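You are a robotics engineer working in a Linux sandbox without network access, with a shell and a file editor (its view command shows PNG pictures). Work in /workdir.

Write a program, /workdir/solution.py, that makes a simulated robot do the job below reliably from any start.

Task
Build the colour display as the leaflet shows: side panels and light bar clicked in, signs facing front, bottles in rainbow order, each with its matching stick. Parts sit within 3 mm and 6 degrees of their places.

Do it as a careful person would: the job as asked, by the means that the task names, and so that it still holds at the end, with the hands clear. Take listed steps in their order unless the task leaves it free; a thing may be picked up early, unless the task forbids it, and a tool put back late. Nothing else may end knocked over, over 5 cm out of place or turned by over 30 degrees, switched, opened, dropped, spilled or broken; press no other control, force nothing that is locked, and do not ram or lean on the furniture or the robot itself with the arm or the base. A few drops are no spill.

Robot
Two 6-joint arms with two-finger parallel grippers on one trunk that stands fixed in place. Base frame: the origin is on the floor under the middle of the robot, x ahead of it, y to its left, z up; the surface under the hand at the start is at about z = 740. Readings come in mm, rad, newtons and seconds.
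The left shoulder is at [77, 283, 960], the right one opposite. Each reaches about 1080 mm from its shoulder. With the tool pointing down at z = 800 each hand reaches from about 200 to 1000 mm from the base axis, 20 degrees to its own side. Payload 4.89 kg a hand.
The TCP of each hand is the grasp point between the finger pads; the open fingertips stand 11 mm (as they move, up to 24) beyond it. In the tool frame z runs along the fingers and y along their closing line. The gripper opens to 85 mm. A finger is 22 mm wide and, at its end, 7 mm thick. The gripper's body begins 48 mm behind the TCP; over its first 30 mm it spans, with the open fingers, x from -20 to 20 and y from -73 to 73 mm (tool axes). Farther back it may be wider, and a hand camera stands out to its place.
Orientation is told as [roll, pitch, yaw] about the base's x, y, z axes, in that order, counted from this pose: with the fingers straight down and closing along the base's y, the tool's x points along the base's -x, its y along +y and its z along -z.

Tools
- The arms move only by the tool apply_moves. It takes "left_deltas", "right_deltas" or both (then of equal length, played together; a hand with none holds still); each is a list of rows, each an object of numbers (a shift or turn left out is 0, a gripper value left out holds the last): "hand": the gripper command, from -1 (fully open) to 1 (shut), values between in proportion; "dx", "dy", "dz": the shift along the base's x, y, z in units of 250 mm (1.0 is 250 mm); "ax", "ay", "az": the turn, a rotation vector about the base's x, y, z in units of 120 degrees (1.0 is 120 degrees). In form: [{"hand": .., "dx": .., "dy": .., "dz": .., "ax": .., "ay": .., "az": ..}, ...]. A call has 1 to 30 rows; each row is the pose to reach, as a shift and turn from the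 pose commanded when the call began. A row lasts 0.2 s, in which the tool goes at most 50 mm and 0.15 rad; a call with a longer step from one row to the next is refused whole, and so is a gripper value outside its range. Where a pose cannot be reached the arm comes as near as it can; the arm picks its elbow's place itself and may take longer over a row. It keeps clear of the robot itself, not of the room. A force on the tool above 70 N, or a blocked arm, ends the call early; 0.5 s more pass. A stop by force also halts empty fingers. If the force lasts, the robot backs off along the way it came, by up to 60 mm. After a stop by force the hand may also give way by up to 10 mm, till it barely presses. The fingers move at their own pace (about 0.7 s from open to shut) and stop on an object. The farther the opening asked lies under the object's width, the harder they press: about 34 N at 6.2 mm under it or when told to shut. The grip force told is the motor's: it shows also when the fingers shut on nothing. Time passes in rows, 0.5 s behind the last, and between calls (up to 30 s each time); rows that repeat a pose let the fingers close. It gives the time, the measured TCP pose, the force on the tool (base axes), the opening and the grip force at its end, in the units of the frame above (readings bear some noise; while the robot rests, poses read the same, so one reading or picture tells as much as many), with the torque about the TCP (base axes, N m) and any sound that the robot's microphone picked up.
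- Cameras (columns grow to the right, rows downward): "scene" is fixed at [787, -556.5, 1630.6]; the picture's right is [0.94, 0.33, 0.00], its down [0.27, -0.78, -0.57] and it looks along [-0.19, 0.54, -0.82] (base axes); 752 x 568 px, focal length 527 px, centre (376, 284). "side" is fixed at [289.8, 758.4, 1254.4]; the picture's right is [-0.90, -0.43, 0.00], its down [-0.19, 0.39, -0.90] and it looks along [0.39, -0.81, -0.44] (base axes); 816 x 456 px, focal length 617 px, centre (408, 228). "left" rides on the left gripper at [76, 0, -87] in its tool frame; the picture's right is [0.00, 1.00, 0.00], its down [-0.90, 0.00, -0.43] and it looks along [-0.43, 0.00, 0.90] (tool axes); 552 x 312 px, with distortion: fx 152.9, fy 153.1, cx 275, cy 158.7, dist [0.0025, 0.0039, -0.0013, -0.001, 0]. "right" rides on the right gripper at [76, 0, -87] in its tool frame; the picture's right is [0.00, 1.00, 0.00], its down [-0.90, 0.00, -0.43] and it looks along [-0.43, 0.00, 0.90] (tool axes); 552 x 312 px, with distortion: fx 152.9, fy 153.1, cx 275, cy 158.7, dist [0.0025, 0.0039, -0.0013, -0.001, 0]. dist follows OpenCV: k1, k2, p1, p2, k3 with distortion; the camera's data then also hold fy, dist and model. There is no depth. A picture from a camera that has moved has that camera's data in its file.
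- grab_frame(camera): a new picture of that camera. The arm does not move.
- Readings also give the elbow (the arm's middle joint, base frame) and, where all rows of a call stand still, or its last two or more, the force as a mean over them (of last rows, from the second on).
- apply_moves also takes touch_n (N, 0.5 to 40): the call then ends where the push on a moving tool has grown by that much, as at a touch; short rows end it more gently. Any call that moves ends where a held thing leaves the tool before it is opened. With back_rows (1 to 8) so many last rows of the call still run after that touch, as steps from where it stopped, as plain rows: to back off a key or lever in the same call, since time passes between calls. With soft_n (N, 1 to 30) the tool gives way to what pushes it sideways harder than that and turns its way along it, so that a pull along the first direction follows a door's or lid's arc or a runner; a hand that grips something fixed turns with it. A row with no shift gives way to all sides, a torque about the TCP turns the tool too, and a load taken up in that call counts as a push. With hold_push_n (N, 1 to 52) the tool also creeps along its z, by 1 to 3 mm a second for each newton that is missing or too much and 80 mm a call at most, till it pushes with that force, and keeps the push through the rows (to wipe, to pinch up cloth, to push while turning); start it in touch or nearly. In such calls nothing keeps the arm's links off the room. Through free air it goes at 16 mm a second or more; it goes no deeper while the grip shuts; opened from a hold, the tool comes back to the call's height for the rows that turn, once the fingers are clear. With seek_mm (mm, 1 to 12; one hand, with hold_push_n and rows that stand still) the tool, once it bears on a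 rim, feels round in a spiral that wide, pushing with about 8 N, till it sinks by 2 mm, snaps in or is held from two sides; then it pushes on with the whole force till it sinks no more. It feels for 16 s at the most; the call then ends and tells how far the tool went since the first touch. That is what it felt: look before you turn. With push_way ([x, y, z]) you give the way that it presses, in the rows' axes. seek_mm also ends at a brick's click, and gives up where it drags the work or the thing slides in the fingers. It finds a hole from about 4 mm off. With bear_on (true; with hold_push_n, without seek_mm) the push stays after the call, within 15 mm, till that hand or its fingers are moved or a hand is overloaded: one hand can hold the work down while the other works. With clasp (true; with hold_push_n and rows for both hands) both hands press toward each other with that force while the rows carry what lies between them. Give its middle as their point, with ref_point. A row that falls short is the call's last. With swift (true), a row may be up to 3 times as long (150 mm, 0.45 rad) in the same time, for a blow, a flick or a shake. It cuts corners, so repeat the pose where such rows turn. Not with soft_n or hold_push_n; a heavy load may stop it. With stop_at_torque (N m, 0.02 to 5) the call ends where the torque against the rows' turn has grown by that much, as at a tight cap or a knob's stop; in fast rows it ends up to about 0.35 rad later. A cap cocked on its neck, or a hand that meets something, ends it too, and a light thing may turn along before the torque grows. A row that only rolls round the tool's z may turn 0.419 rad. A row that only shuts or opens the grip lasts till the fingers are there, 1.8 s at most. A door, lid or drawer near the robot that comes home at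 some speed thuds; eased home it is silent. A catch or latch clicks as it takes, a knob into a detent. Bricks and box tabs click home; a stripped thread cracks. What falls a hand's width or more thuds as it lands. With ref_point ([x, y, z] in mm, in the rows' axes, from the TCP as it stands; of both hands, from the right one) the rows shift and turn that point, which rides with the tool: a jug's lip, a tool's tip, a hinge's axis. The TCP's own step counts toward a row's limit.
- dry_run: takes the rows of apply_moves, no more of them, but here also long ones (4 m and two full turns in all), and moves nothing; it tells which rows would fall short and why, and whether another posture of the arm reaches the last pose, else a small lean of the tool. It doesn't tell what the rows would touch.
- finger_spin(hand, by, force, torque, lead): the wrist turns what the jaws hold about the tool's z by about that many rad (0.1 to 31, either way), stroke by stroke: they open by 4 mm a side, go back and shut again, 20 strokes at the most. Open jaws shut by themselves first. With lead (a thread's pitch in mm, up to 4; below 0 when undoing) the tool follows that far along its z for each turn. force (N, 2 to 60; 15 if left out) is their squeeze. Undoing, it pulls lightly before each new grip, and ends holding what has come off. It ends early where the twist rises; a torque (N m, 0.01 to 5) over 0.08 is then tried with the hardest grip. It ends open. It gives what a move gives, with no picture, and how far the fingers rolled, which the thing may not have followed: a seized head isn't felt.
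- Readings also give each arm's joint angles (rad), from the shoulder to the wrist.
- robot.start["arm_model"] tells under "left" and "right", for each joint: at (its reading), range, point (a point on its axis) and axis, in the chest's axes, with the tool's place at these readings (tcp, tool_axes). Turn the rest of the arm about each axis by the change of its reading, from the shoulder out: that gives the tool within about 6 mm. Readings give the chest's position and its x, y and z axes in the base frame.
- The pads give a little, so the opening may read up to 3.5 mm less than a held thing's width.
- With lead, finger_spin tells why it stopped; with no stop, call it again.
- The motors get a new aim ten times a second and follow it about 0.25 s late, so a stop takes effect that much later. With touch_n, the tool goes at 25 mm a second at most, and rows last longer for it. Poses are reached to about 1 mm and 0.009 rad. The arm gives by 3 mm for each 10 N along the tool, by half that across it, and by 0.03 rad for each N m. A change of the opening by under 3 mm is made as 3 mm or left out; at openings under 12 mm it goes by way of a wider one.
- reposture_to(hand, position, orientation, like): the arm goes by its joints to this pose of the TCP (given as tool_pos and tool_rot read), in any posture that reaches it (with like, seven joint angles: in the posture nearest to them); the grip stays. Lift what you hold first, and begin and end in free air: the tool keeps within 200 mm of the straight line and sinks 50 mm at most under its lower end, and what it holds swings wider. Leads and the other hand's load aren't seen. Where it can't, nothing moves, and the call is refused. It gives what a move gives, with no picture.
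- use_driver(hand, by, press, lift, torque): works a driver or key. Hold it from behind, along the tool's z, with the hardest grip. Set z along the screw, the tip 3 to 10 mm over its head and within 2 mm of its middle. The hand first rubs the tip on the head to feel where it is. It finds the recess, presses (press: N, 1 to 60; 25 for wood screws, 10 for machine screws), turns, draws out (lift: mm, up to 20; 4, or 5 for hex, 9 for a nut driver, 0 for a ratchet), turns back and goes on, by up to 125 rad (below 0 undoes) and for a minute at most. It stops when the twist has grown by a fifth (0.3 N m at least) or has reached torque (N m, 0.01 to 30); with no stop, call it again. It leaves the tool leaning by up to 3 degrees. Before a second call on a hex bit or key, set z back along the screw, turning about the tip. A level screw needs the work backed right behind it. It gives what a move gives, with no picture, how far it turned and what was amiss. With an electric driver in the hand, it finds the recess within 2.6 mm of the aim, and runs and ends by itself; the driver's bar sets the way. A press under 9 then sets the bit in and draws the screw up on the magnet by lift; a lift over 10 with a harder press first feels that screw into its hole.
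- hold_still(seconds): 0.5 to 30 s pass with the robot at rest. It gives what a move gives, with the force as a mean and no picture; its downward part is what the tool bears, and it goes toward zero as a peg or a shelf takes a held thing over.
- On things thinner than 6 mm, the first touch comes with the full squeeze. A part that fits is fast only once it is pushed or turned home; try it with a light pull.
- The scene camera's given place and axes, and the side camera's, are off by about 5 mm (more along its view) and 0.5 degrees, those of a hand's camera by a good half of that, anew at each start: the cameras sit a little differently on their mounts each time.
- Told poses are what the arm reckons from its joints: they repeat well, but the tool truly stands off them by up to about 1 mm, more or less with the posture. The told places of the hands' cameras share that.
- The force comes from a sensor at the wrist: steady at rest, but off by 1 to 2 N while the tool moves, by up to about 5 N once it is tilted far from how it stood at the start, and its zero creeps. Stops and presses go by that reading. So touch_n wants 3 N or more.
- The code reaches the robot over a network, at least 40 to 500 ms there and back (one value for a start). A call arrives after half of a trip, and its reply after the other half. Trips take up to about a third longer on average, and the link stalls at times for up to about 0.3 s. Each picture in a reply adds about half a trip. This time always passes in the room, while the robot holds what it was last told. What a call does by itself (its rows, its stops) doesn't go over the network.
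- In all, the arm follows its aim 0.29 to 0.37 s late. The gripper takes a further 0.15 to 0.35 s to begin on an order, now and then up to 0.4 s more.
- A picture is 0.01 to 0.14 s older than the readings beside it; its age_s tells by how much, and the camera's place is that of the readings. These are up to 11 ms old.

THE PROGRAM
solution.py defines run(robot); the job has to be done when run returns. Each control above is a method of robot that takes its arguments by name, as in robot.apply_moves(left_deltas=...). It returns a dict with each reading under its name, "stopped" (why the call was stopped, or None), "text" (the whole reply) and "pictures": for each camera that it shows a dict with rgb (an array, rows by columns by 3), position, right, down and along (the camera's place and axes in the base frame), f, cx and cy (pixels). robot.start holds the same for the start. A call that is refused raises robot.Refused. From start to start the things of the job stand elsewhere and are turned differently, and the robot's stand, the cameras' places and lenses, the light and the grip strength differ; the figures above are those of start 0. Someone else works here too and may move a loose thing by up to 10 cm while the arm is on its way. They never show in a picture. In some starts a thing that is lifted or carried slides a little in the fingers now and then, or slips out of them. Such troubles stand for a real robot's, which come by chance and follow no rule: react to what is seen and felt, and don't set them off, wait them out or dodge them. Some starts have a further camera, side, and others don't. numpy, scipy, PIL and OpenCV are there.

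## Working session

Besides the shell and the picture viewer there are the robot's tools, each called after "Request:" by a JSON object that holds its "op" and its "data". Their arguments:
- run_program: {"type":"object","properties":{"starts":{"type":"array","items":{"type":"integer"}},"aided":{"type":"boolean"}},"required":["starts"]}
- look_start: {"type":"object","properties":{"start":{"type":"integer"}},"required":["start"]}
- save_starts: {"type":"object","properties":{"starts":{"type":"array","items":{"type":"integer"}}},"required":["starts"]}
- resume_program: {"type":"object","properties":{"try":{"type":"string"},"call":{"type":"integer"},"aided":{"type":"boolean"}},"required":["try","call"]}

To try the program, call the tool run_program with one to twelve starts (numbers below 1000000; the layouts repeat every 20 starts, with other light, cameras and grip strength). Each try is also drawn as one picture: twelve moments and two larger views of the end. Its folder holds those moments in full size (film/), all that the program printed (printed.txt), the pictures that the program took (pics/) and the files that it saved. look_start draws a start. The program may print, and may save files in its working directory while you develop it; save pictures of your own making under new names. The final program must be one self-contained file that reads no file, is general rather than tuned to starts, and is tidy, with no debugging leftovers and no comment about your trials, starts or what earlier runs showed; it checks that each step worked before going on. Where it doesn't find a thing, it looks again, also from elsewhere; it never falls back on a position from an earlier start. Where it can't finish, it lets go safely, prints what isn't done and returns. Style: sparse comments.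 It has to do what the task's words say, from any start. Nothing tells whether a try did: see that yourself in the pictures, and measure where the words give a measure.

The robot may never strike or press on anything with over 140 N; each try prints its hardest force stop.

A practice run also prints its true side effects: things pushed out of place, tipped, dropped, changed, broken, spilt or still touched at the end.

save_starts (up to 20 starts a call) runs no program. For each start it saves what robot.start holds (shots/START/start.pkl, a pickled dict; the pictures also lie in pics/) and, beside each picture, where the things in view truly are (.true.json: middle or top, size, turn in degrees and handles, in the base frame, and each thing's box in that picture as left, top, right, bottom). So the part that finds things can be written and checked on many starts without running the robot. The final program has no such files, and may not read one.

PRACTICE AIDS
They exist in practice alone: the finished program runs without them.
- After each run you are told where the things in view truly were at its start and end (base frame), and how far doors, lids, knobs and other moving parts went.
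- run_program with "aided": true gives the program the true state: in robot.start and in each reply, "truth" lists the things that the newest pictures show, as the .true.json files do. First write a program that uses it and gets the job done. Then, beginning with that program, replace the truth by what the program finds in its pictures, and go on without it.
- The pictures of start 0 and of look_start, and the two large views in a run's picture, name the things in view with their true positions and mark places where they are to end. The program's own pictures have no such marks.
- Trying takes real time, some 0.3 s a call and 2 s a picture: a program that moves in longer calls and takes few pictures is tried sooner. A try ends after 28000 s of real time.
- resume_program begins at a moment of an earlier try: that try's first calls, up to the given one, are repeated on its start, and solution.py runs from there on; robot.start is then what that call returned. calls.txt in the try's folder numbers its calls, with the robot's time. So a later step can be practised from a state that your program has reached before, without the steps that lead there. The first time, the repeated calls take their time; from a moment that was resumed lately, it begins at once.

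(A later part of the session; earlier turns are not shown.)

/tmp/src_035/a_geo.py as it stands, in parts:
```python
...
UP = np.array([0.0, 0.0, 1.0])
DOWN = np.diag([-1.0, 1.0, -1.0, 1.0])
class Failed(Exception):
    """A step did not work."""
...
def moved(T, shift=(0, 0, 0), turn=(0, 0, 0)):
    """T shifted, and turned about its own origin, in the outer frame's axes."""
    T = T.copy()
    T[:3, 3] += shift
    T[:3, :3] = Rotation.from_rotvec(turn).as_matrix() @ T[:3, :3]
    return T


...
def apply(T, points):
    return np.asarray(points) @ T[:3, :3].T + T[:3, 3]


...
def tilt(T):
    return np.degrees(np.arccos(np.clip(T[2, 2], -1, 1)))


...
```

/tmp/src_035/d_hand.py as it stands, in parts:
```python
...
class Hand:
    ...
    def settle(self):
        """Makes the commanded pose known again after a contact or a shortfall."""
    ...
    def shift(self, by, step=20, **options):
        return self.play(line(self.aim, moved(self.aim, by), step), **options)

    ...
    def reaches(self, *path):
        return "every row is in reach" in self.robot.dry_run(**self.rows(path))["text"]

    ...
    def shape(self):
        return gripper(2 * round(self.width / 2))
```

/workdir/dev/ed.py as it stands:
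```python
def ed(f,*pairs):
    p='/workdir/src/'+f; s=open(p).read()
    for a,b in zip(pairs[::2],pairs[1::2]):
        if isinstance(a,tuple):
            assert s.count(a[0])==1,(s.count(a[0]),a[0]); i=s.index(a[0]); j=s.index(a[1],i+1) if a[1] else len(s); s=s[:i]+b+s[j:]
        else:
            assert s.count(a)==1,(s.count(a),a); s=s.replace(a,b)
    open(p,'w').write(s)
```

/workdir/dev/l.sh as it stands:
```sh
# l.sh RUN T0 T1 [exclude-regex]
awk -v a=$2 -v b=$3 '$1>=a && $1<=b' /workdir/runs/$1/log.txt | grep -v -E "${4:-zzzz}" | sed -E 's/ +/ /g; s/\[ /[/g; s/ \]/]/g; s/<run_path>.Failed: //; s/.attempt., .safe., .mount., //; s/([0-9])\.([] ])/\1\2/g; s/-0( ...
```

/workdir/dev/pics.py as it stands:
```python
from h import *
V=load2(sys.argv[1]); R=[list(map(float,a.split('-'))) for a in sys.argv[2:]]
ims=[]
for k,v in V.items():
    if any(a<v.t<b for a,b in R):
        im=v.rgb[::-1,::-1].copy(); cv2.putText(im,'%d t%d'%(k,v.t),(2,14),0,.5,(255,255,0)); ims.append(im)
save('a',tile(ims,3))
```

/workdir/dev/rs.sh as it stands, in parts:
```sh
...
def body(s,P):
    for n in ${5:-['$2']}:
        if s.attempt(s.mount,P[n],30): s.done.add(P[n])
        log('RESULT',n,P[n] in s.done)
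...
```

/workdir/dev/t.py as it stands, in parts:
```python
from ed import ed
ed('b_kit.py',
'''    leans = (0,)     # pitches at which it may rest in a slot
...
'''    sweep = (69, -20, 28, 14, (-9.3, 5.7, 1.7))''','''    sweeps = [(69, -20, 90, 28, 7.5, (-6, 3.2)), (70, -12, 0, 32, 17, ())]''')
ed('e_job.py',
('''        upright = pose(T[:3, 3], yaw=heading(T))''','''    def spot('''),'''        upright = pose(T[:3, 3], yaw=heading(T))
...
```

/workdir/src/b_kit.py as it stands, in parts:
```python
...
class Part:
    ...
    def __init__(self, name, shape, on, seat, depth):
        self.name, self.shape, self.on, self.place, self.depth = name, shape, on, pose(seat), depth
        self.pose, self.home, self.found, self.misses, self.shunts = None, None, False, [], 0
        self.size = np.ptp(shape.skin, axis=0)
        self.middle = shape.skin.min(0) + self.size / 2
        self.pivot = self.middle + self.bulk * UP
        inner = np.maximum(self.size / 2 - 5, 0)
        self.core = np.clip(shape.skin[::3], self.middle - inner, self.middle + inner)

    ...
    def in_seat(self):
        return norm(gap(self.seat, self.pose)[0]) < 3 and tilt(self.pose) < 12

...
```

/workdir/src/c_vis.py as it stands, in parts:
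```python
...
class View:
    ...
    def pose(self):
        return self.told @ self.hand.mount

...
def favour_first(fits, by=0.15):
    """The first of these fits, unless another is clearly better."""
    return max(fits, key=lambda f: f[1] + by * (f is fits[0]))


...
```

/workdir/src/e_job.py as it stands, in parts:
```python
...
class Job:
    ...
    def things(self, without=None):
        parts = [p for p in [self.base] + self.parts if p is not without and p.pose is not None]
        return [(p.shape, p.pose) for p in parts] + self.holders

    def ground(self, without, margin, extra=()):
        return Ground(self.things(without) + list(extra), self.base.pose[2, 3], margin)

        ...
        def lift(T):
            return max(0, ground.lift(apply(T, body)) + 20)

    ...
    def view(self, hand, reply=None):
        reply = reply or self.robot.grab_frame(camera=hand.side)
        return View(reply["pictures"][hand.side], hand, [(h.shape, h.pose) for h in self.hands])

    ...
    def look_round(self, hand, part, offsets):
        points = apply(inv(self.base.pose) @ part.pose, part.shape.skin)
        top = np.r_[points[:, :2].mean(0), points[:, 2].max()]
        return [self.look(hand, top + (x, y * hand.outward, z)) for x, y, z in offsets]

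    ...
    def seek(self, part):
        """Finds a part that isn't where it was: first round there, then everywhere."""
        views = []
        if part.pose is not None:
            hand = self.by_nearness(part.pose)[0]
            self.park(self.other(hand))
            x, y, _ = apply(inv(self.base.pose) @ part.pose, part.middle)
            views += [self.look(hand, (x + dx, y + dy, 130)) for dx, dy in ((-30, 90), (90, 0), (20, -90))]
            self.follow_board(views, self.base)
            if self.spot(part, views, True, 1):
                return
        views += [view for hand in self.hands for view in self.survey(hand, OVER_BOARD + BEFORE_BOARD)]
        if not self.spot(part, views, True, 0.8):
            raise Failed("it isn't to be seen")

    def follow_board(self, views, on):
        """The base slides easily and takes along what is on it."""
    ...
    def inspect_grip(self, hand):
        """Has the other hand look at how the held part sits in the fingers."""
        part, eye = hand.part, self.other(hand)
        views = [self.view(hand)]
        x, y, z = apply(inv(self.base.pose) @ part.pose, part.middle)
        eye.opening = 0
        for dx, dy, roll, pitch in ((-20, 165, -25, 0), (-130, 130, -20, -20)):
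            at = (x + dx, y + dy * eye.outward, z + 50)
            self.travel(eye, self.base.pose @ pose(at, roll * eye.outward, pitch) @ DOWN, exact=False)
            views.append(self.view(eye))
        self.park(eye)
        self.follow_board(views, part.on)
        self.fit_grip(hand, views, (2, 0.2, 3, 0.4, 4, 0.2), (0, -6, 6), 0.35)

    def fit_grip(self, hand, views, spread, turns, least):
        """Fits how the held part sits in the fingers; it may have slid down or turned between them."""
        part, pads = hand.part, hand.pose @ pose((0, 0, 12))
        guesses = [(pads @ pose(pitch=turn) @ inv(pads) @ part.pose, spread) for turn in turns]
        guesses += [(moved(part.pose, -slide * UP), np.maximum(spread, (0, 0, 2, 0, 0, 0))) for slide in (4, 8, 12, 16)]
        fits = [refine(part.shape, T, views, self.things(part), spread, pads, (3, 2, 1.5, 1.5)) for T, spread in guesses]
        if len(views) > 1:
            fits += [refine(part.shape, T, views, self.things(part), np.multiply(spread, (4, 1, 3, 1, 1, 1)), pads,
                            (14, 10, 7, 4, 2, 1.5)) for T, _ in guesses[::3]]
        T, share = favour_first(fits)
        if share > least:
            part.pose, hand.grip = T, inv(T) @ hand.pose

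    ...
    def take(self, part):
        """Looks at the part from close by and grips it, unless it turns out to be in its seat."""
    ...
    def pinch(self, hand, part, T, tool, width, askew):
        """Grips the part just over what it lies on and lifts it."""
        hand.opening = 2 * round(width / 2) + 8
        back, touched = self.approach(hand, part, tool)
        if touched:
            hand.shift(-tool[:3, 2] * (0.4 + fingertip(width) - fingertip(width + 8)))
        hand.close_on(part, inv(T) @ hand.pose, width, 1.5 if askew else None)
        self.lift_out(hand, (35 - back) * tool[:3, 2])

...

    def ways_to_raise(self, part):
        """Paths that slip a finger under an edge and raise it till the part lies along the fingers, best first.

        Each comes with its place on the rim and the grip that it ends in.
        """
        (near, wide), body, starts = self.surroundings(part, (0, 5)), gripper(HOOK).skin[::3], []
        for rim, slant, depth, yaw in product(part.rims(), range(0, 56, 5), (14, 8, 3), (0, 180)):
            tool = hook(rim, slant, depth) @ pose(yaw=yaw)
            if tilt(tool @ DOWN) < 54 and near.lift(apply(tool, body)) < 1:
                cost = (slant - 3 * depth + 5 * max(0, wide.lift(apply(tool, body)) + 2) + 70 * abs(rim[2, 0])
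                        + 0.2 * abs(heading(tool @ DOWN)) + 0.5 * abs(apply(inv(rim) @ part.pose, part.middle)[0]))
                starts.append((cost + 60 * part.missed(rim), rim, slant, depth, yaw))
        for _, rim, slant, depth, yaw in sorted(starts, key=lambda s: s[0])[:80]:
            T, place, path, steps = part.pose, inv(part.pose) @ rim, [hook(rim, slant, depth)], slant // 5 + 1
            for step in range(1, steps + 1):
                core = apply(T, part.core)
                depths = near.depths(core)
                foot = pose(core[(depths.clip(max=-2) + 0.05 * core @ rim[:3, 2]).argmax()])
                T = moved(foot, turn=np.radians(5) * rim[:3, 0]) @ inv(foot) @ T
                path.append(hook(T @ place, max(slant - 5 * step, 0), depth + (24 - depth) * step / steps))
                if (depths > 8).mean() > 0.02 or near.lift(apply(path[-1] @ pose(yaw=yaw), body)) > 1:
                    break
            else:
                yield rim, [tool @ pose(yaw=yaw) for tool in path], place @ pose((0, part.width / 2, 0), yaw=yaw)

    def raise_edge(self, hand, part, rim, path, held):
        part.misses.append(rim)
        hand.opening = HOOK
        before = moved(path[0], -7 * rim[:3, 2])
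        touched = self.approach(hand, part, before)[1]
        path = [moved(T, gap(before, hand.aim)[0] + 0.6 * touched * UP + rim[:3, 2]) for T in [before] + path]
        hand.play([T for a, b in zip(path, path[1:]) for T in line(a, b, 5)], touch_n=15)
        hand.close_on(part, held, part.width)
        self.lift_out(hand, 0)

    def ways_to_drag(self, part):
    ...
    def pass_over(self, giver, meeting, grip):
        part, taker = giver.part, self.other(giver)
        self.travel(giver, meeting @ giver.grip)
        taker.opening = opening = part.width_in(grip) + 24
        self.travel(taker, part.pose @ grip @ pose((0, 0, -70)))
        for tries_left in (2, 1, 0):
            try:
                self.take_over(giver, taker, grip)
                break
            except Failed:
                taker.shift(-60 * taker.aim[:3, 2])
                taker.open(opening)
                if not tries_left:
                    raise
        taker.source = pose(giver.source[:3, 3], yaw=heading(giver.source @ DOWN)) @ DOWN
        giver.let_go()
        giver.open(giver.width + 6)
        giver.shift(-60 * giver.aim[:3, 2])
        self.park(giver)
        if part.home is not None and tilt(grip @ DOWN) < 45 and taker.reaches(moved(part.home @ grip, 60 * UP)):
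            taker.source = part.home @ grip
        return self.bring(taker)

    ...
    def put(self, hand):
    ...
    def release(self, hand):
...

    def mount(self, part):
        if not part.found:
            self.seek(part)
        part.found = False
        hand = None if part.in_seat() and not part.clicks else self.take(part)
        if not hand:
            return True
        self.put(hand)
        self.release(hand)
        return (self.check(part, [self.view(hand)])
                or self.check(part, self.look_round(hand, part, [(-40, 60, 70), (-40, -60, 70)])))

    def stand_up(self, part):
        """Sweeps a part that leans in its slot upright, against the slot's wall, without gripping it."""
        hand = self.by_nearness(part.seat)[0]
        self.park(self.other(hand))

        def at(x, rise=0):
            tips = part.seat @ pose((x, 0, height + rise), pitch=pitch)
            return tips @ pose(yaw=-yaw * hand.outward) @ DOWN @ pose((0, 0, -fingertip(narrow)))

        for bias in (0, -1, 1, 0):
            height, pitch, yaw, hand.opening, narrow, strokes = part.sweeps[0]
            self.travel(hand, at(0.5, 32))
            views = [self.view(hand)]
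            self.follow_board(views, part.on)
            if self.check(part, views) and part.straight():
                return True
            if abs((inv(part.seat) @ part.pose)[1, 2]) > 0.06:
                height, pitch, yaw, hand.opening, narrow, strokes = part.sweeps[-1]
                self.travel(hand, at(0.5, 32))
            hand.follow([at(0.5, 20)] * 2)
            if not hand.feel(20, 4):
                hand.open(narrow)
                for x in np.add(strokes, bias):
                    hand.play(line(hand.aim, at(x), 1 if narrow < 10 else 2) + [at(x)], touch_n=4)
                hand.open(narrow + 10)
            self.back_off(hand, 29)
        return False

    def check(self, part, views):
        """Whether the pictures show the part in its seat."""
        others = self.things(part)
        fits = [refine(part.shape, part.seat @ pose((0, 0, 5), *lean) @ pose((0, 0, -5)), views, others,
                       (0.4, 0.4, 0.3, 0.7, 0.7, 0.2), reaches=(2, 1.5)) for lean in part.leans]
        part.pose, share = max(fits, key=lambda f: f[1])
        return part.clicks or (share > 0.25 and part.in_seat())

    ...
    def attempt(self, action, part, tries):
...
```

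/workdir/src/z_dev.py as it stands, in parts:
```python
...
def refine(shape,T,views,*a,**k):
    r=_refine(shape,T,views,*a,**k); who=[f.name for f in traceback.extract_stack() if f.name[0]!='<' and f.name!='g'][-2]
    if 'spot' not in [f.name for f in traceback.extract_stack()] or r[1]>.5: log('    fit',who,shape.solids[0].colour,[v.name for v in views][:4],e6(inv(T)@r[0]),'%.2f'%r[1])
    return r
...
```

```bash
cd /workdir; bash dev/l.sh 036_start41 0 2000 'fit |search|SAYS|STOP' | head -70
```

```text
255 MOUNT header sign [147.6 -278.2 1.5 0.1 0.3 0.1]
273 GRIP right header sign 3.9 [149.2 -278.1 1.8 0 -0.7 0.1] [0.1 0 100 0.7 0 90] ERR [-0.1 0 -0.5] tilt 0/0.7
277 MOVED header sign [-52 69 -38] -100.0 44
277 DROP header sign [112.4 -166.1 52.6 -0.4 -0.3 -0.1]
277 TROUBLE dropped ['mount', 'put', 'put', 'travel', 'follow']
279 MOUNT header sign [112.4 -166.1 52.6 -0.4 -0.3 -0.1]
279 SEEK header sign
290 SPOT header sign True [136.6 -216.1 0.3 -0.1 -43.8 -10.4] ERR [0.6 0.1 -0.2] tilt 44/43.8
324 WAYS raise right [136.7 -216.1 -0.4 -0.2 -43.7 -10.3] [-2 0 115 180 0 90] [0 18 -9 0 0 180] [761 -252 849 -44 0 80] 2
339 MOVED header sign [3 0 2] -100.0 40
340 MOVED header sign [5 -1 4] -100.0 34
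340 GRIP right header sign 5.1 [136.7 -216.1 -0.4 -0.2 -43.7 -10.3] [0 0 115 0 0 90] ERR [-7.3 1.2 -6.8] tilt 34/43.7
357 HELD header sign [0.4 0.5 109.1 0 0.8 90] ERR [-0.7 -0.3 -0.3] tilt 1/0.9
357 INSPECT header sign [0.4 0.5 109.1 0 0.8 90] ERR [-0.7 -0.3 -0.3] tilt 1/0.9
357 RECOVERED header sign ERR [-0.7 -0.3 -0.3] tilt 1/0.9
364 MOVED header sign [-74 235 -33] -92.0 2
364 DROP header sign [85.2 -83.8 85.3 -0.2 0.1 -0.1]
364 TROUBLE dropped ['mount', 'put', 'put', 'travel', 'follow']
364 MOUNT header sign [85.2 -83.8 85.3 -0.2 0.1 -0.1]
364 SEEK header sign
375 SPOT header sign False [85 -84 86 -0.2 0.1 -0.1] ERR [10.5 -39.7 86.4] tilt 2/0.2
455 SPOT header sign True [76.3 -45 0.5 -0.1 -1.9 -2.6] ERR [-0.3 -0.7 0.8] tilt 2/1.9
501 WAYS raise right [75 -44.1 1.3 0.1 -1.4 -2.8] [-2 0 115 180 0 90] [0 18 -9 0 0 180] [785 -95 875 -1 0 87] 2
516 MOVED header sign [12 -1 0] -92.0 9
517 MOVED header sign [2 0 0] -93.0 3
517 GRIP right header sign 3.9 [75 -44.1 1.3 0.1 -1.4 -2.8] [0 0 115 0 0 90] ERR [-15.1 1 1.7] tilt 3/1.4
533 HELD header sign [0.4 -0.1 109.9 0.1 -0.1 90] ERR [-0.2 -0.2 0.3] tilt 0/0.1
533 INSPECT header sign [0.4 -0.1 109.9 0.1 -0.1 90] ERR [-0.2 -0.2 0.3] tilt 0/0.1
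533 RECOVERED header sign ERR [-0.2 -0.2 0.3] tilt 0/0.1
540 MOVED header sign [-54 36 -47] -98.0 42
540 DROP header sign [112.2 -165.6 65.1 0 0 0.3]
540 TROUBLE dropped ['mount', 'put', 'put', 'travel', 'follow']
542 MOUNT header sign [112.2 -165.6 65.1 0 0 0.3]
542 SEEK header sign
552 SPOT header sign True [131.9 -247.6 1.1 -0.1 -42.7 -8.2] ERR [0.2 0.1 0.2] tilt 42/42.7
588 WAYS raise right [132 -247.9 -0.4 -0.1 -42.4 -8.3] [-2 0 115 180 0 90] [0 18 -9 0 0 180] [759 -287 851 -42 0 82] 2
602 MOVED header sign [3 -1 2] -97.0 39
603 MOVED header sign [6 -1 4] -96.0 33
603 GRIP right header sign 5.1 [132 -247.9 -0.4 -0.1 -42.4 -8.3] [0 0 115 0 0 90] ERR [-8.5 1.9 -7.1] tilt 33/42.4
620 HELD header sign [0.4 1.9 109.5 0.1 1.3 90] ERR [0.1 -0.7 -0.4] tilt 1/1.4
620 INSPECT header sign [0.4 1.9 109.5 0.1 1.3 90] ERR [0.1 -0.7 -0.4] tilt 1/1.4
620 RECOVERED header sign ERR [0.1 -0.7 -0.4] tilt 1/1.4
628 MOVED header sign [-85 260 55] -90.0 4
628 DROP header sign [85 -83.2 85.3 0 0.1 -0.4]
628 TROUBLE dropped ['mount', 'put', 'put', 'travel', 'follow']
628 MOUNT header sign [85 -83.2 85.3 0 0.1 -0.4]
628 SEEK header sign
632 MOVED header sign [-122 7 -127] -90.0 90
639 SPOT header sign True [-126 -7.1 15.4 -125.4 84.9 -127.1] ERR [-8.5 1.5 -5.1] tilt 90/93.0
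670 WAYS raise right [-2.5 -10.4 16.8 -17.2 -89.5 17] [-2 0 115 180 0 90] [0 20 5 40 0 0] [585 -61 785 50 0 -90] 10
688 MOVED header sign [31 0 34] -90.0 52
689 MOVED header sign [8 0 5] -90.0 46
689 GRIP right header sign 3.9 [-2.5 -10.4 16.8 -17.2 -89.5 17] [0 0 115 0 0 -90] ERR [-38.9 0.3 -39.4] tilt 46/89.6
695 MOVED upper display shelf [11 1 9] -86.0 16
705 HELD header sign [-0.2 0.6 121.9 0.3 -0.7 -90.2] ERR [-0.1 0.3 2.9] tilt 0/0.8
705 INSPECT header sign [-0.2 0.6 121.9 0.3 -0.7 -90.2] ERR [-0.1 0.3 2.9] tilt 0/0.8
705 RECOVERED header sign ERR [-0.1 0.3 2.9] tilt 0/0.8
712 DAB header sign [0 0] [0.5 -0.9 20 0 -0.1 0] [-1 0.5 -0.1] ERR [-0.3 0 3.5] tilt 1/0.1
724 HELD header sign [-0.1 0.5 125.4 -0.1 -0.3 -90.1] ERR [-0.4 0 0.4] tilt 1/0.4
724 INSPECT header sign [-0.1 0.5 125.4 -0.1 -0.3 -90.1] ERR [-0.4 0 0.4] tilt 1/0.4
729 DAB header sign [0 0] [0.9 -0.4 16.4 -0.3 -0.1 0] [-0.8 0.2 0.2] ERR [0 -0.1 0] tilt 0/0.3
741 HELD header sign [0.1 0.5 125.5 0 -0.4 -90.1] ERR [0.2 0.1 0] tilt 0/0.2
741 INSPECT header sign [0.1 0.5 125.5 0 -0.4 -90.1] ERR [0.2 0.1 0] tilt 0/0.2
746 DAB header sign [0 0] [0.4 -0.4 16.3 -0.2 0.1 0] [-0.7 0.6 -0.3] ERR [-0.4 -0.2 0] tilt 0/0.2
758 HELD header sign [0 0.4 125.4 -0.1 -0.4 -90.1] ERR [0.1 0.1 -0.2] tilt 0/0.2
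758 INSPECT header sign [0 0.4 125.4 -0.1 -0.4 -90.1] ERR [0.1 0.1 -0.2] tilt 0/0.2
762 DAB header sign [0 0] [0.7 -0.1 16.1 -0.2 0 0] [-0.8 0.6 -0.3] ERR [-0.2 0.1 -0.3] tilt 0/0.2
774 HELD header sign [0 0.5 125.3 0 -0.4 -90.1] ERR [0.2 0.2 -0.4] tilt 0/0.2
774 INSPECT header sign [0 0.5 125.3 0 -0.4 -90.1] ERR [0.2 0.2 -0.4] tilt 0/0.2
774 TROUBLE it doesn't go in ['mount', 'put', 'put']
```

View /workdir/runs/036_start41/film.png

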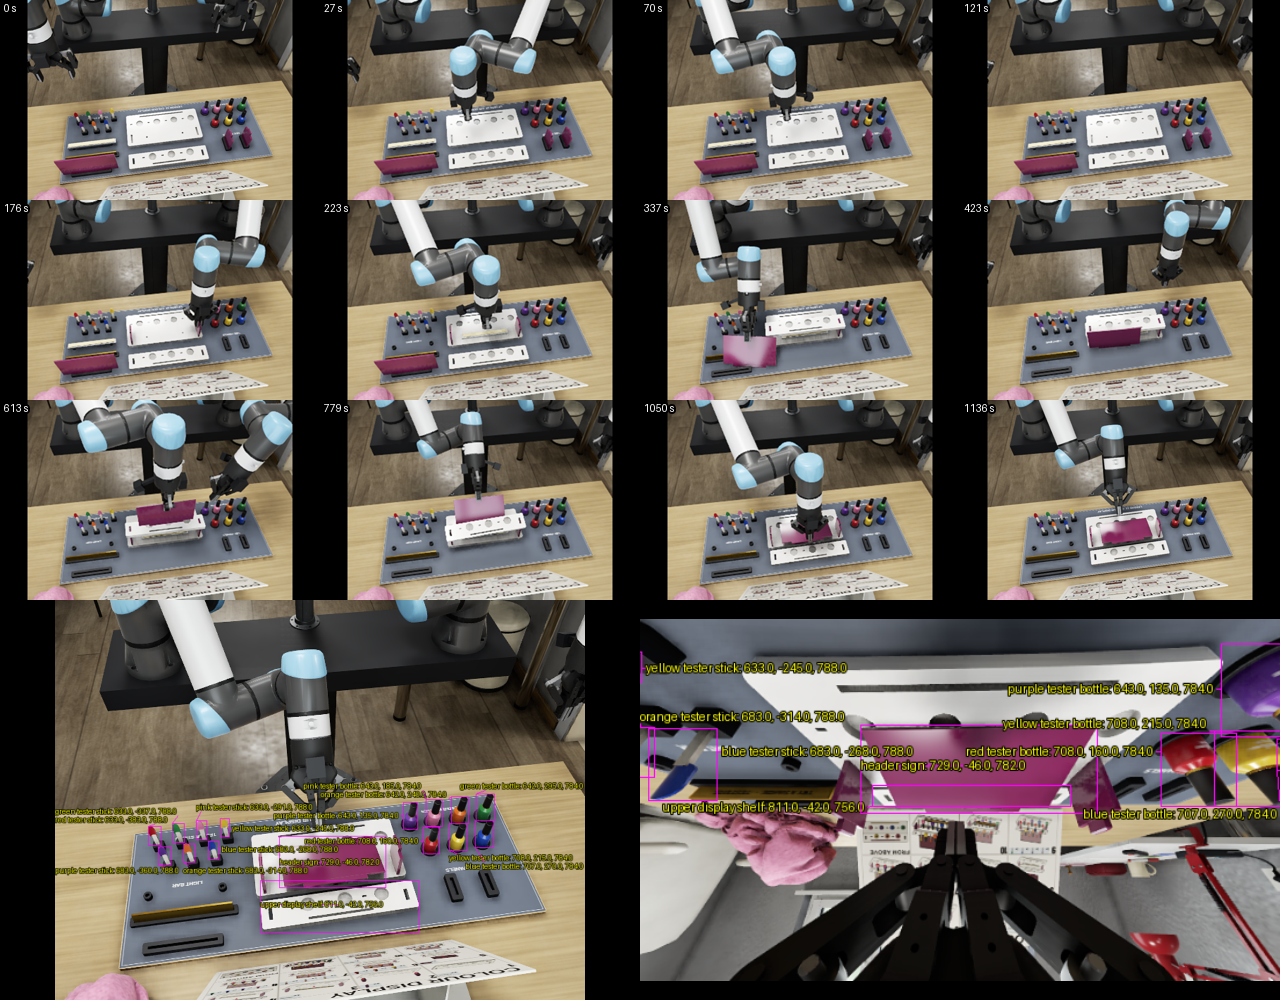

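```bash
cd /workdir; bash dev/l.sh 036_start41 689 726 'fit_grip|search' | head -30; echo; for r in runs/035_start4[12346] runs/035_start49 runs/023_start*; do awk '/fit follow_board/{ if(p==$1) print $NF; p=$1; next} {p=""}' $r/log.txt | sort -n | head -3 | tr '\n' ' '; echo $r; done; grep -l "True$" runs/0[23]*/log.txt | head; grep -h "CAL.*True$" runs/0*/log.txt | wc -l
```

```text
689 MOVED header sign [8 0 5] -90.0 46
689 GRIP right header sign 3.9 [-2.5 -10.4 16.8 -17.2 -89.5 17] [0 0 115 0 0 -90] ERR [-38.9 0.3 -39.4] tilt 46/89.6
695 MOVED upper display shelf [11 1 9] -86.0 16
705 fit follow_board white [55, 56, 57] [0.2 0.2 -0.1 0 0 0] 1.00
705 fit follow_board white [55, 56, 57] [1.9 1.6 -0.2 0 0 -0.3] 0.18
705 HELD header sign [-0.2 0.6 121.9 0.3 -0.7 -90.2] ERR [-0.1 0.3 2.9] tilt 0/0.8
705 INSPECT header sign [-0.2 0.6 121.9 0.3 -0.7 -90.2] ERR [-0.1 0.3 2.9] tilt 0/0.8
705 RECOVERED header sign ERR [-0.1 0.3 2.9] tilt 0/0.8
708 fit follow_board white [58] [0.1 -0.2 -0.1 0 0 0] 0.99
708 fit follow_board white [58] [2.9 1.8 0.1 0 0 0] 0.28
712 DAB header sign [0 0] [0.5 -0.9 20 0 -0.1 0] [-1 0.5 -0.1] ERR [-0.3 0 3.5] tilt 1/0.1
724 fit follow_board white [59, 60, 61] [0 0.1 0 0 0 0] 1.00
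724 fit follow_board white [59, 60, 61] [3.3 1.6 -0.1 0 0 0] 0.20
724 HELD header sign [-0.1 0.5 125.4 -0.1 -0.3 -90.1] ERR [-0.4 0 0.4] tilt 1/0.4
724 INSPECT header sign [-0.1 0.5 125.4 -0.1 -0.3 -90.1] ERR [-0.4 0 0.4] tilt 1/0.4

0.50 0.75 0.75 runs/035_start41
0.00 0.50 0.82 runs/035_start42
0.50 0.77 0.89 runs/035_start43
0.44 0.69 0.71 runs/035_start44
0.00 0.50 0.77 runs/035_start46
0.00 0.44 0.60 runs/035_start49
0.50 0.54 0.75 runs/023_start30
0.00 0.50 0.83 runs/023_start35
0.00 0.44 0.72 runs/023_start36
0.00 0.44 0.74 runs/023_start5
runs/024_start35/log.txt
runs/028_start35/log.txt
runs/029_start35/log.txt
runs/031_start35/log.txt
runs/032_start35/log.txt
1
```

```bash
cd /workdir; python3 - <<'E'
import sys; sys.path.insert(0,'dev')
from ed import ed
ed('e_job.py','''        self.follow_board(views, part.on)
        self.fit_grip(hand, views, (2, 0.2, 3, 0.4, 4, 0.2), (0, -6, 6), 0.35)
''','''        self.follow_board(views, part.on)
        self.fit_grip(hand, views, (2, 0.2, 3, 0.4, 4, 0.2), (0, -6, 6), 0.35)
        if part.home is not None and hand.reaches(moved(part.home @ hand.grip, 60 * UP)):
            hand.source = part.home @ hand.grip
        if part.on is not self.base and not self.check(part.on, views):
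            self.done.discard(part.on)
            raise Failed("the %s has come off" % part.on.name)
''',
('''        fits = [refine(part.shape, T, views, self.things(part), spread, pads''','''        T, share = favour_first(fits)
        if share > least'''),
'''        others, wide = self.things(part), np.multiply(spread, (4, 1, 3, 1, 1, 1))
        fits = [refine(part.shape, T, views, others, spread, pads, (3, 2, 1.5, 1.5)) for T, spread in guesses]
        if len(views) > 1:
            fits += [refine(part.shape, T, views, others, wide, pads, (14, 10, 7, 4, 2, 1.5)) for T, _ in guesses[::3]]
''',
'''        if part.home is not None and tilt(grip @ DOWN) < 45 and taker.reaches(moved(part.home @ grip, 60 * UP)):
            taker.source = part.home @ grip
''','',
('''        self.lift_out(hand, (35 - back) * tool[:3, 2])''','''    def ways_to_raise'''),
'''        self.lift_out(hand, (35 - back) * tool[:3, 2] + 25 * UP, 5)

    def lift_out(self, hand, by, margin):
        """Lifts the held part and draws it out from under the shelf."""
        part = hand.part
        hand.shift(by, 6)
        for _ in range(4):
            if self.ground(part, margin).lift(apply(part.pose, part.shape.skin)) > 45:
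                side = np.sign(apply(inv(self.base.pose) @ part.pose, part.middle)[0] - 55)
                hand.shift(15 * side * self.base.pose[:3, 0], 3, touch_n=3)
        hand.settle()

''',
'''        self.lift_out(hand, 0)
''','''        self.lift_out(hand, 15 * UP, 20)
''',
('''    def mount(self, part):''','''    def stand_up'''),
'''    def mount(self, part):
        if not part.found:
            self.seek(part)
        part.found = False
        hand = None if part.in_seat() and not part.clicks else self.take(part)
        if not hand:
            return True
        self.put(hand)
        self.release(hand)
        return (self.check(part, [self.view(hand)])
                or self.check(part, self.look_round(hand, part, [(-40, 60, 70), (-40, -60, 70)])))

''')
E
grep -n "def attempt" -A45 src/e_job.py
```

```text
727:    def attempt(self, action, part, tries):
728-        for _ in range(tries):
729-            try:
730-                if action(part):
731-                    return True
732-            except (Failed, self.robot.Refused) as trouble:
733-                print("%s: %s" % (part.name, trouble))
734-                self.free_hands()
735-        return False
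736-
737-    def review(self):
738-        """Looks the display over and strikes off the parts that turn out not to be in their seats."""
739-        views = []
740-        for hand in self.hands:
741-            self.park(self.other(hand))
742-            views += [self.look(hand, (x, y * hand.outward, z)) for x, y, z in ((-10, 50, 210), (-60, 170, 170))]
743-        self.follow_board(views, self.parts[3] if self.parts[3] in self.done else self.base)
744-        self.done = {part for part in self.done if self.check(part, views)}
745-
746-    def assemble(self):
747-        for _, step in groupby(self.parts, lambda p: (type(p), p.on)):
748-            step = [part for part in step if part not in self.done]
749-            for part in step:
750-                needs = self.parts[:2] if isinstance(part, Shelf) else [part.on]
751-                if self.done.issuperset(set(needs) - {self.base}) and self.attempt(self.mount, part, 7):
752-                    self.done.add(part)
753-            if step and isinstance(step[0], Stick):
754-                for part in self.parts:
755-                    if part in self.done and part.sweeps and part.on is step[0].on:
756-                        self.attempt(self.stand_up, part, 2)
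757-
758-    def build(self):
759-        for hand in self.hands:
760-            hand.settle()
761-        self.take_stock()
762-        for _ in range(3):
763-            self.assemble()
764-            for part in self.parts:
765-                if part in self.done and part.sweeps and not part.straight():
766-                    self.attempt(self.stand_up, part, 2)
767-            self.review()
768-            if not self.amiss():
769-                break
770-        for hand in self.hands:
771-            self.park(hand)
772-
```

```bash
cd /workdir; python3 - <<'E'
import sys; sys.path.insert(0,'dev')
from ed import ed
ed('e_job.py',('''    def assemble(self):''','''            if step and isinstance(step[0], Stick)'''),
'''    def install(self, part):
        """Mounts the part, after what it rests on, while they have tries left; tells whether it is done."""
        needs = self.parts[:2] if isinstance(part, Shelf) else {part.on} - {self.base}
        while part not in self.done and part.tries > 0 and all(map(self.install, needs)):
            part.tries -= 1
            if self.attempt(self.mount, part, 1):
                self.done.add(part)
        return part in self.done

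    def assemble(self):
        for part in self.parts:
            part.tries = 7
        for _, step in groupby(self.parts, lambda p: (type(p), p.on)):
            step = [part for part in step if part not in self.done]
            for part in step:
                self.install(part)
''','''            raise Failed("it isn't to be seen")''','''            part.tries -= 3
            raise Failed("it isn't to be seen")''')
ed('b_kit.py','''self.pose, self.home, self.found, self.misses, self.shunts = None, None, False, [], 0''',
'''self.pose, self.home, self.found, self.misses, self.shunts, self.tries = None, None, False, [], 0, 0''')
E
sed -i "s/        if s.attempt(s.mount,P\[n\],30): s.done.add(P\[n\])/        for q in s.parts: q.tries=30\n        s.install(P[n])/" dev/rs.sh; cat dev/rs.sh; bash dev/rs.sh 035_start44 "header sign" "Header=5" 2
```

```text
# rs.sh RUN "part name" "CHANCE args" SEED [python list of part names]
cd /workdir; cat dev/z_drop.py > /tmp/b.py; cat >> /tmp/b.py <<F
CHANCE=dict($3); SEED=$4
def body(s,P):
    for n in ${5:-['$2']}:
        for q in s.parts: q.tries=30
        s.install(P[n])
        log('RESULT',n,P[n] in s.done)
F
python3 dev/res.py $1 $(grep -m1 "MOUNT $2" runs/$1/log.txt | cut -d' ' -f1) /tmp/b.py
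1827 solution.py
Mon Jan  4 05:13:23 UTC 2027
shot 41 t 355.4 call ['157', '355.8', 's', 'grab_frame']
```

Request:
{"op": "resume_program", "data": {"try": "035_start44", "call": 157, "aided": true}}

```text
start 44: the program ran to its end; ended at 1102 s after 232 calls; force stops 0; side effects: none; picture: runs/037_start44/film.png
truly, at the start (base frame, mm): upper display shelf middle [679.0, -100.0, 756.0], turned -90.0 degrees; header sign middle [695.0, -378.0, 809.0], turned -90.0 degrees; red tester bottle middle [557.0, 110.0, 784.0], turned -115.0 degrees; orange tester bottle middle [492.0, 190.0, 784.0], turned -78.0 degrees; yellow tester bottle middle [557.0, 165.0, 784.0], turned -91.0 degrees; red tester stick middle [480.0, -433.0, 788.0], turned -90.0 degrees; orange tester stick middle [530.0, -364.0, 788.0], turned -90.0 degrees; yellow tester stick middle [480.0, -295.0, 788.0], turned -90.0 degrees; green tester bottle middle [492.0, 245.0, 784.0], turned -104.0 degrees; blue tester bottle middle [557.0, 220.0, 784.0], turned -67.0 degrees; purple tester bottle middle [492.0, 85.0, 784.0], turned -80.0 degrees; pink tester bottle middle [492.0, 135.0, 784.0], turned -93.0 degrees; green tester stick middle [480.0, -387.0, 788.0], turned -90.0 degrees; blue tester stick middle [530.0, -318.0, 788.0], turned -90.0 degrees; purple tester stick middle [530.0, -410.0, 788.0], turned -90.0 degrees; pink tester stick middle [480.0, -341.0, 788.0], turned -90.0 degrees
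truly, at the end (base frame, mm): upper display shelf middle [586.0, -100.0, 830.0], turned -90.0 degrees; header sign middle [690.0, -189.0, 751.0], turned -79.0 degrees; red tester bottle middle [556.0, 110.0, 784.0], turned -115.0 degrees; orange tester bottle middle [492.0, 190.0, 784.0], turned -78.0 degrees; yellow tester bottle middle [556.0, 165.0, 784.0], turned -91.0 degrees; red tester stick middle [477.0, -433.0, 788.0], turned -90.0 degrees; orange tester stick middle [527.0, -364.0, 788.0], turned -90.0 degrees; yellow tester stick middle [478.0, -295.0, 788.0], turned -90.0 degrees; green tester bottle middle [492.0, 245.0, 784.0], turned -104.0 degrees; blue tester bottle middle [557.0, 220.0, 784.0], turned -67.0 degrees; purple tester bottle middle [491.0, 85.0, 784.0], turned -80.0 degrees; pink tester bottle middle [491.0, 135.0, 784.0], turned -93.0 degrees; green tester stick middle [478.0, -387.0, 788.0], turned -90.0 degrees; blue tester stick middle [527.0, -318.0, 788.0], turned -90.0 degrees; purple tester stick middle [527.0, -410.0, 788.0], turned -90.0 degrees; pink tester stick middle [478.0, -341.0, 788.0], turned -90.0 degrees
header sign: dropped
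header sign: it isn't where it was
solution.py:1699: UserWarning: Gimbal lock detected. Setting third angle to zero since it is not possible to uniquely determine all angles.
  if after: after(r,s,*a,**k)
solution.py:1409: UserWarning: Optimal rotation is not uniquely or poorly defined for the given sets of vectors.
  T[:3, :3] = Rotation.align_vectors([-UP, sideways], [unit(a + b), unit(a - b)])[0].as_matrix()
solution.py:1697: UserWarning: Gimbal lock detected. Setting third angle to zero since it is not possible to uniquely determine all angles.
  if before: before(s,*a,**k)
header sign: the fingers didn't get it
Not done: header sign, red bottle, orange bottle, yellow bottle, red stick, orange stick, yellow stick, green bottle, blue bottle, purple bottle, pink bottle, green stick, blue stick, purple stick, pink stick, front sign
```

```bash
cd /workdir; bash dev/l.sh 037_start44 0 9000 'fit |search|SAYS|STOP|HELD|MOUNT|SEEK|dropped|INSPECT' | head -70
```

```text
380 GRIP right header sign 4.0 [148.5 -277.8 1.6 -0.1 -0.4 0.1] [0.1 0 100 0.4 -0.1 90] ERR [0.5 0.3 -1] tilt 0/0.4
384 MOVED header sign [-7 -1 -19] -90.0 7
384 DROP header sign [127.1 -210.5 39.3 -0.1 -0.5 0.1]
400 SPOT header sign True [140 -276.5 1.3 -0.1 3 -180] ERR [-3.8 3.2 -1.4] tilt 7/3.0
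434 TROUBLE it isn't where it was ['mount', 'take']
450 SPOT header sign False [140 -276 1.4 -0.1 3 -179.9] ERR [-3.8 3.2 -1.4] tilt 7/3.0
546 SPOT header sign True [148.3 -278.5 1.9 0 -7.2 0] ERR [0.4 0.8 -1.3] tilt 7/7.2
594 GRIP right header sign 4.0 [148.9 -279.2 1.8 0.1 -7.4 0.4] [0 0 100 0 0 90] ERR [-0.2 0.2 -1.3] tilt 7/7.4
596 RECOVERED header sign ERR [-0.1 0 -0.5] tilt 7/7.4
602 MOVED header sign [-101 33 -72] -90.0 106
602 DROP header sign [118.2 -188.4 58.9 -0.1 0.4 0.3]
618 SPOT header sign True [100.4 -244.5 32.9 -179.7 -74 179.1] ERR [-0.4 0.6 -1.2] tilt 106/106.0
653 WAYS raise right [101.3 -244.7 33.3 179.2 -74.1 -179.5] [-2 0 0 0 0 -90] [0 27 -4 40 0 0] [646 -344 807 34 0 90] 10
672 MOVED header sign [-26 0 33] -90.0 150
673 MOVED header sign [-7 0 5] -90.0 156
673 GRIP right header sign 5.1 [101.3 -244.7 33.3 179.2 -74.1 -179.5] [0 0 0 -180 0 90] ERR [33.5 0.1 -38.8] tilt 156/105.9
675 MOVED orange tester stick [-3 0 1] -90.0 2
675 MOVED blue tester stick [-3 0 1] -90.0 2
675 MOVED purple tester stick [-3 0 1] -90.0 2
705 GRIP left header sign 4.0 [-109.8 51.8 176.8 -135 0 0.2] [0 -80 55 90 -90 0] ERR [0.2 3.8 -4.2] tilt 135/135.0
705 LETGO header sign [-168.8 51.8 98.8 -135 0 0.2] [-1.7 0.7 -3] ERR [0.2 3.8 -4.2] tilt 135/135.0
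738 GRIP right header sign 4.0 [-109.8 125.8 87.2 -45.1 0.2 -180] [0 0 100 0 0 90] ERR [-0.7 -4.5 3.5] tilt 43/45.1
738 LETGO header sign [-168.8 125.8 9.2 -45.1 0.2 -180] [-2.8 2.9 -2.5] ERR [-0.7 -4.5 3.5] tilt 43/45.1
772 CHECK shelf True [0.6 0.2 0.3 0 -0.5 0.1] ERR [-0.1 0.3 0] tilt 0/0.5
772 RECOVERED header sign ERR [-1.2 0.5 2] tilt 0/1.1
781 MOVED header sign [-1 170 -86] -80.0 90
781 DROP header sign [92.5 -98.1 85.9 0.1 -0.6 0.2]
794 SPOT header sign True [207.1 -98.7 0.8 -23.3 -89.1 33.1] ERR [0.3 0.7 -0.8] tilt 90/89.2
833 WAYS raise right [207.1 -99.4 1.5 20.4 -89.7 -11] [-2 -95 32 -90 -90 0] [0 27 3 55 0 0] [735 -295 775 35 0 9] 13
853 MOVED header sign [-1 5 0] -80.0 90
861 TROUBLE the fingers didn't get it ['mount', 'take', 'take_fallen', 'raise_edge', 'close_on']
874 SPOT header sign True [206.2 -93.9 1.3 7.7 -89.7 2.3] ERR [0.5 0.4 -0.8] tilt 90/89.7
914 WAYS raise right [206.3 -94 1.2 -18.5 -89.7 28.3] [-2 -95 32 -90 -90 0] [0 27 3 55 0 0] [735 -290 775 35 0 10] 13
933 MOVED header sign [-2 4 0] -80.0 90
941 TROUBLE the fingers didn't get it ['mount', 'take', 'take_fallen', 'raise_edge', 'close_on']
955 SPOT header sign True [204.9 -89.1 1.1 17.1 -89.7 -6.8] ERR [1.2 0.9 -1] tilt 90/89.7
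994 WAYS raise right [205 -89.4 1.5 19.4 -89.6 -9.4] [-2 -95 32 -90 -90 0] [0 27 3 55 0 0] [734 -285 775 35 0 10] 13
1014 MOVED header sign [-1 5 0] -80.0 90
1022 TROUBLE the fingers didn't get it ['mount', 'take', 'take_fallen', 'raise_edge', 'close_on']
1035 SPOT header sign True [203.6 -83.5 1.1 -8.2 -89.7 18.8] ERR [1 1.1 -1] tilt 90/89.7
1072 WAYS raise right [202.7 -83.4 1.2 -28.4 -89.7 39.3] [-2 -95 32 -90 -90 0] [0 27 3 55 0 0] [733 -279 775 35 0 11] 13
1091 MOVED header sign [-1 6 0] -79.0 90
1098 TROUBLE the fingers didn't get it ['mount', 'take', 'take_fallen', 'raise_edge', 'close_on']
1101 RESULT header sign False
1101 END {'header sign': 90}
1101 CPU 266.479864591
```

```bash
cd /workdir; bash dev/l.sh 037_start44 833 862 'fit |search' | head -30; awk '$2>833 && $2<862' runs/037_start44/calls.txt | cut -c1-250; cd dev; python3 pics.py 037_start44 385-401 794-833
```

```text
833 WAYS raise right [207.1 -99.4 1.5 20.4 -89.7 -11] [-2 -95 32 -90 -90 0] [0 27 3 55 0 0] [735 -295 775 35 0 9] 13
853 MOVED header sign [-1 5 0] -80.0 90
861 TROUBLE the fingers didn't get it ['mount', 'take', 'take_fallen', 'raise_edge', 'close_on']
310 833.2 s apply_moves
311 833.6 s grab_frame
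312 836.8 s dry_run
313 841.0 s apply_moves
314 845.6 s apply_moves
315 852.7 s apply_moves
316 857.1 s apply_moves
317 859.0 s apply_moves
318 860.6 s apply_moves
```

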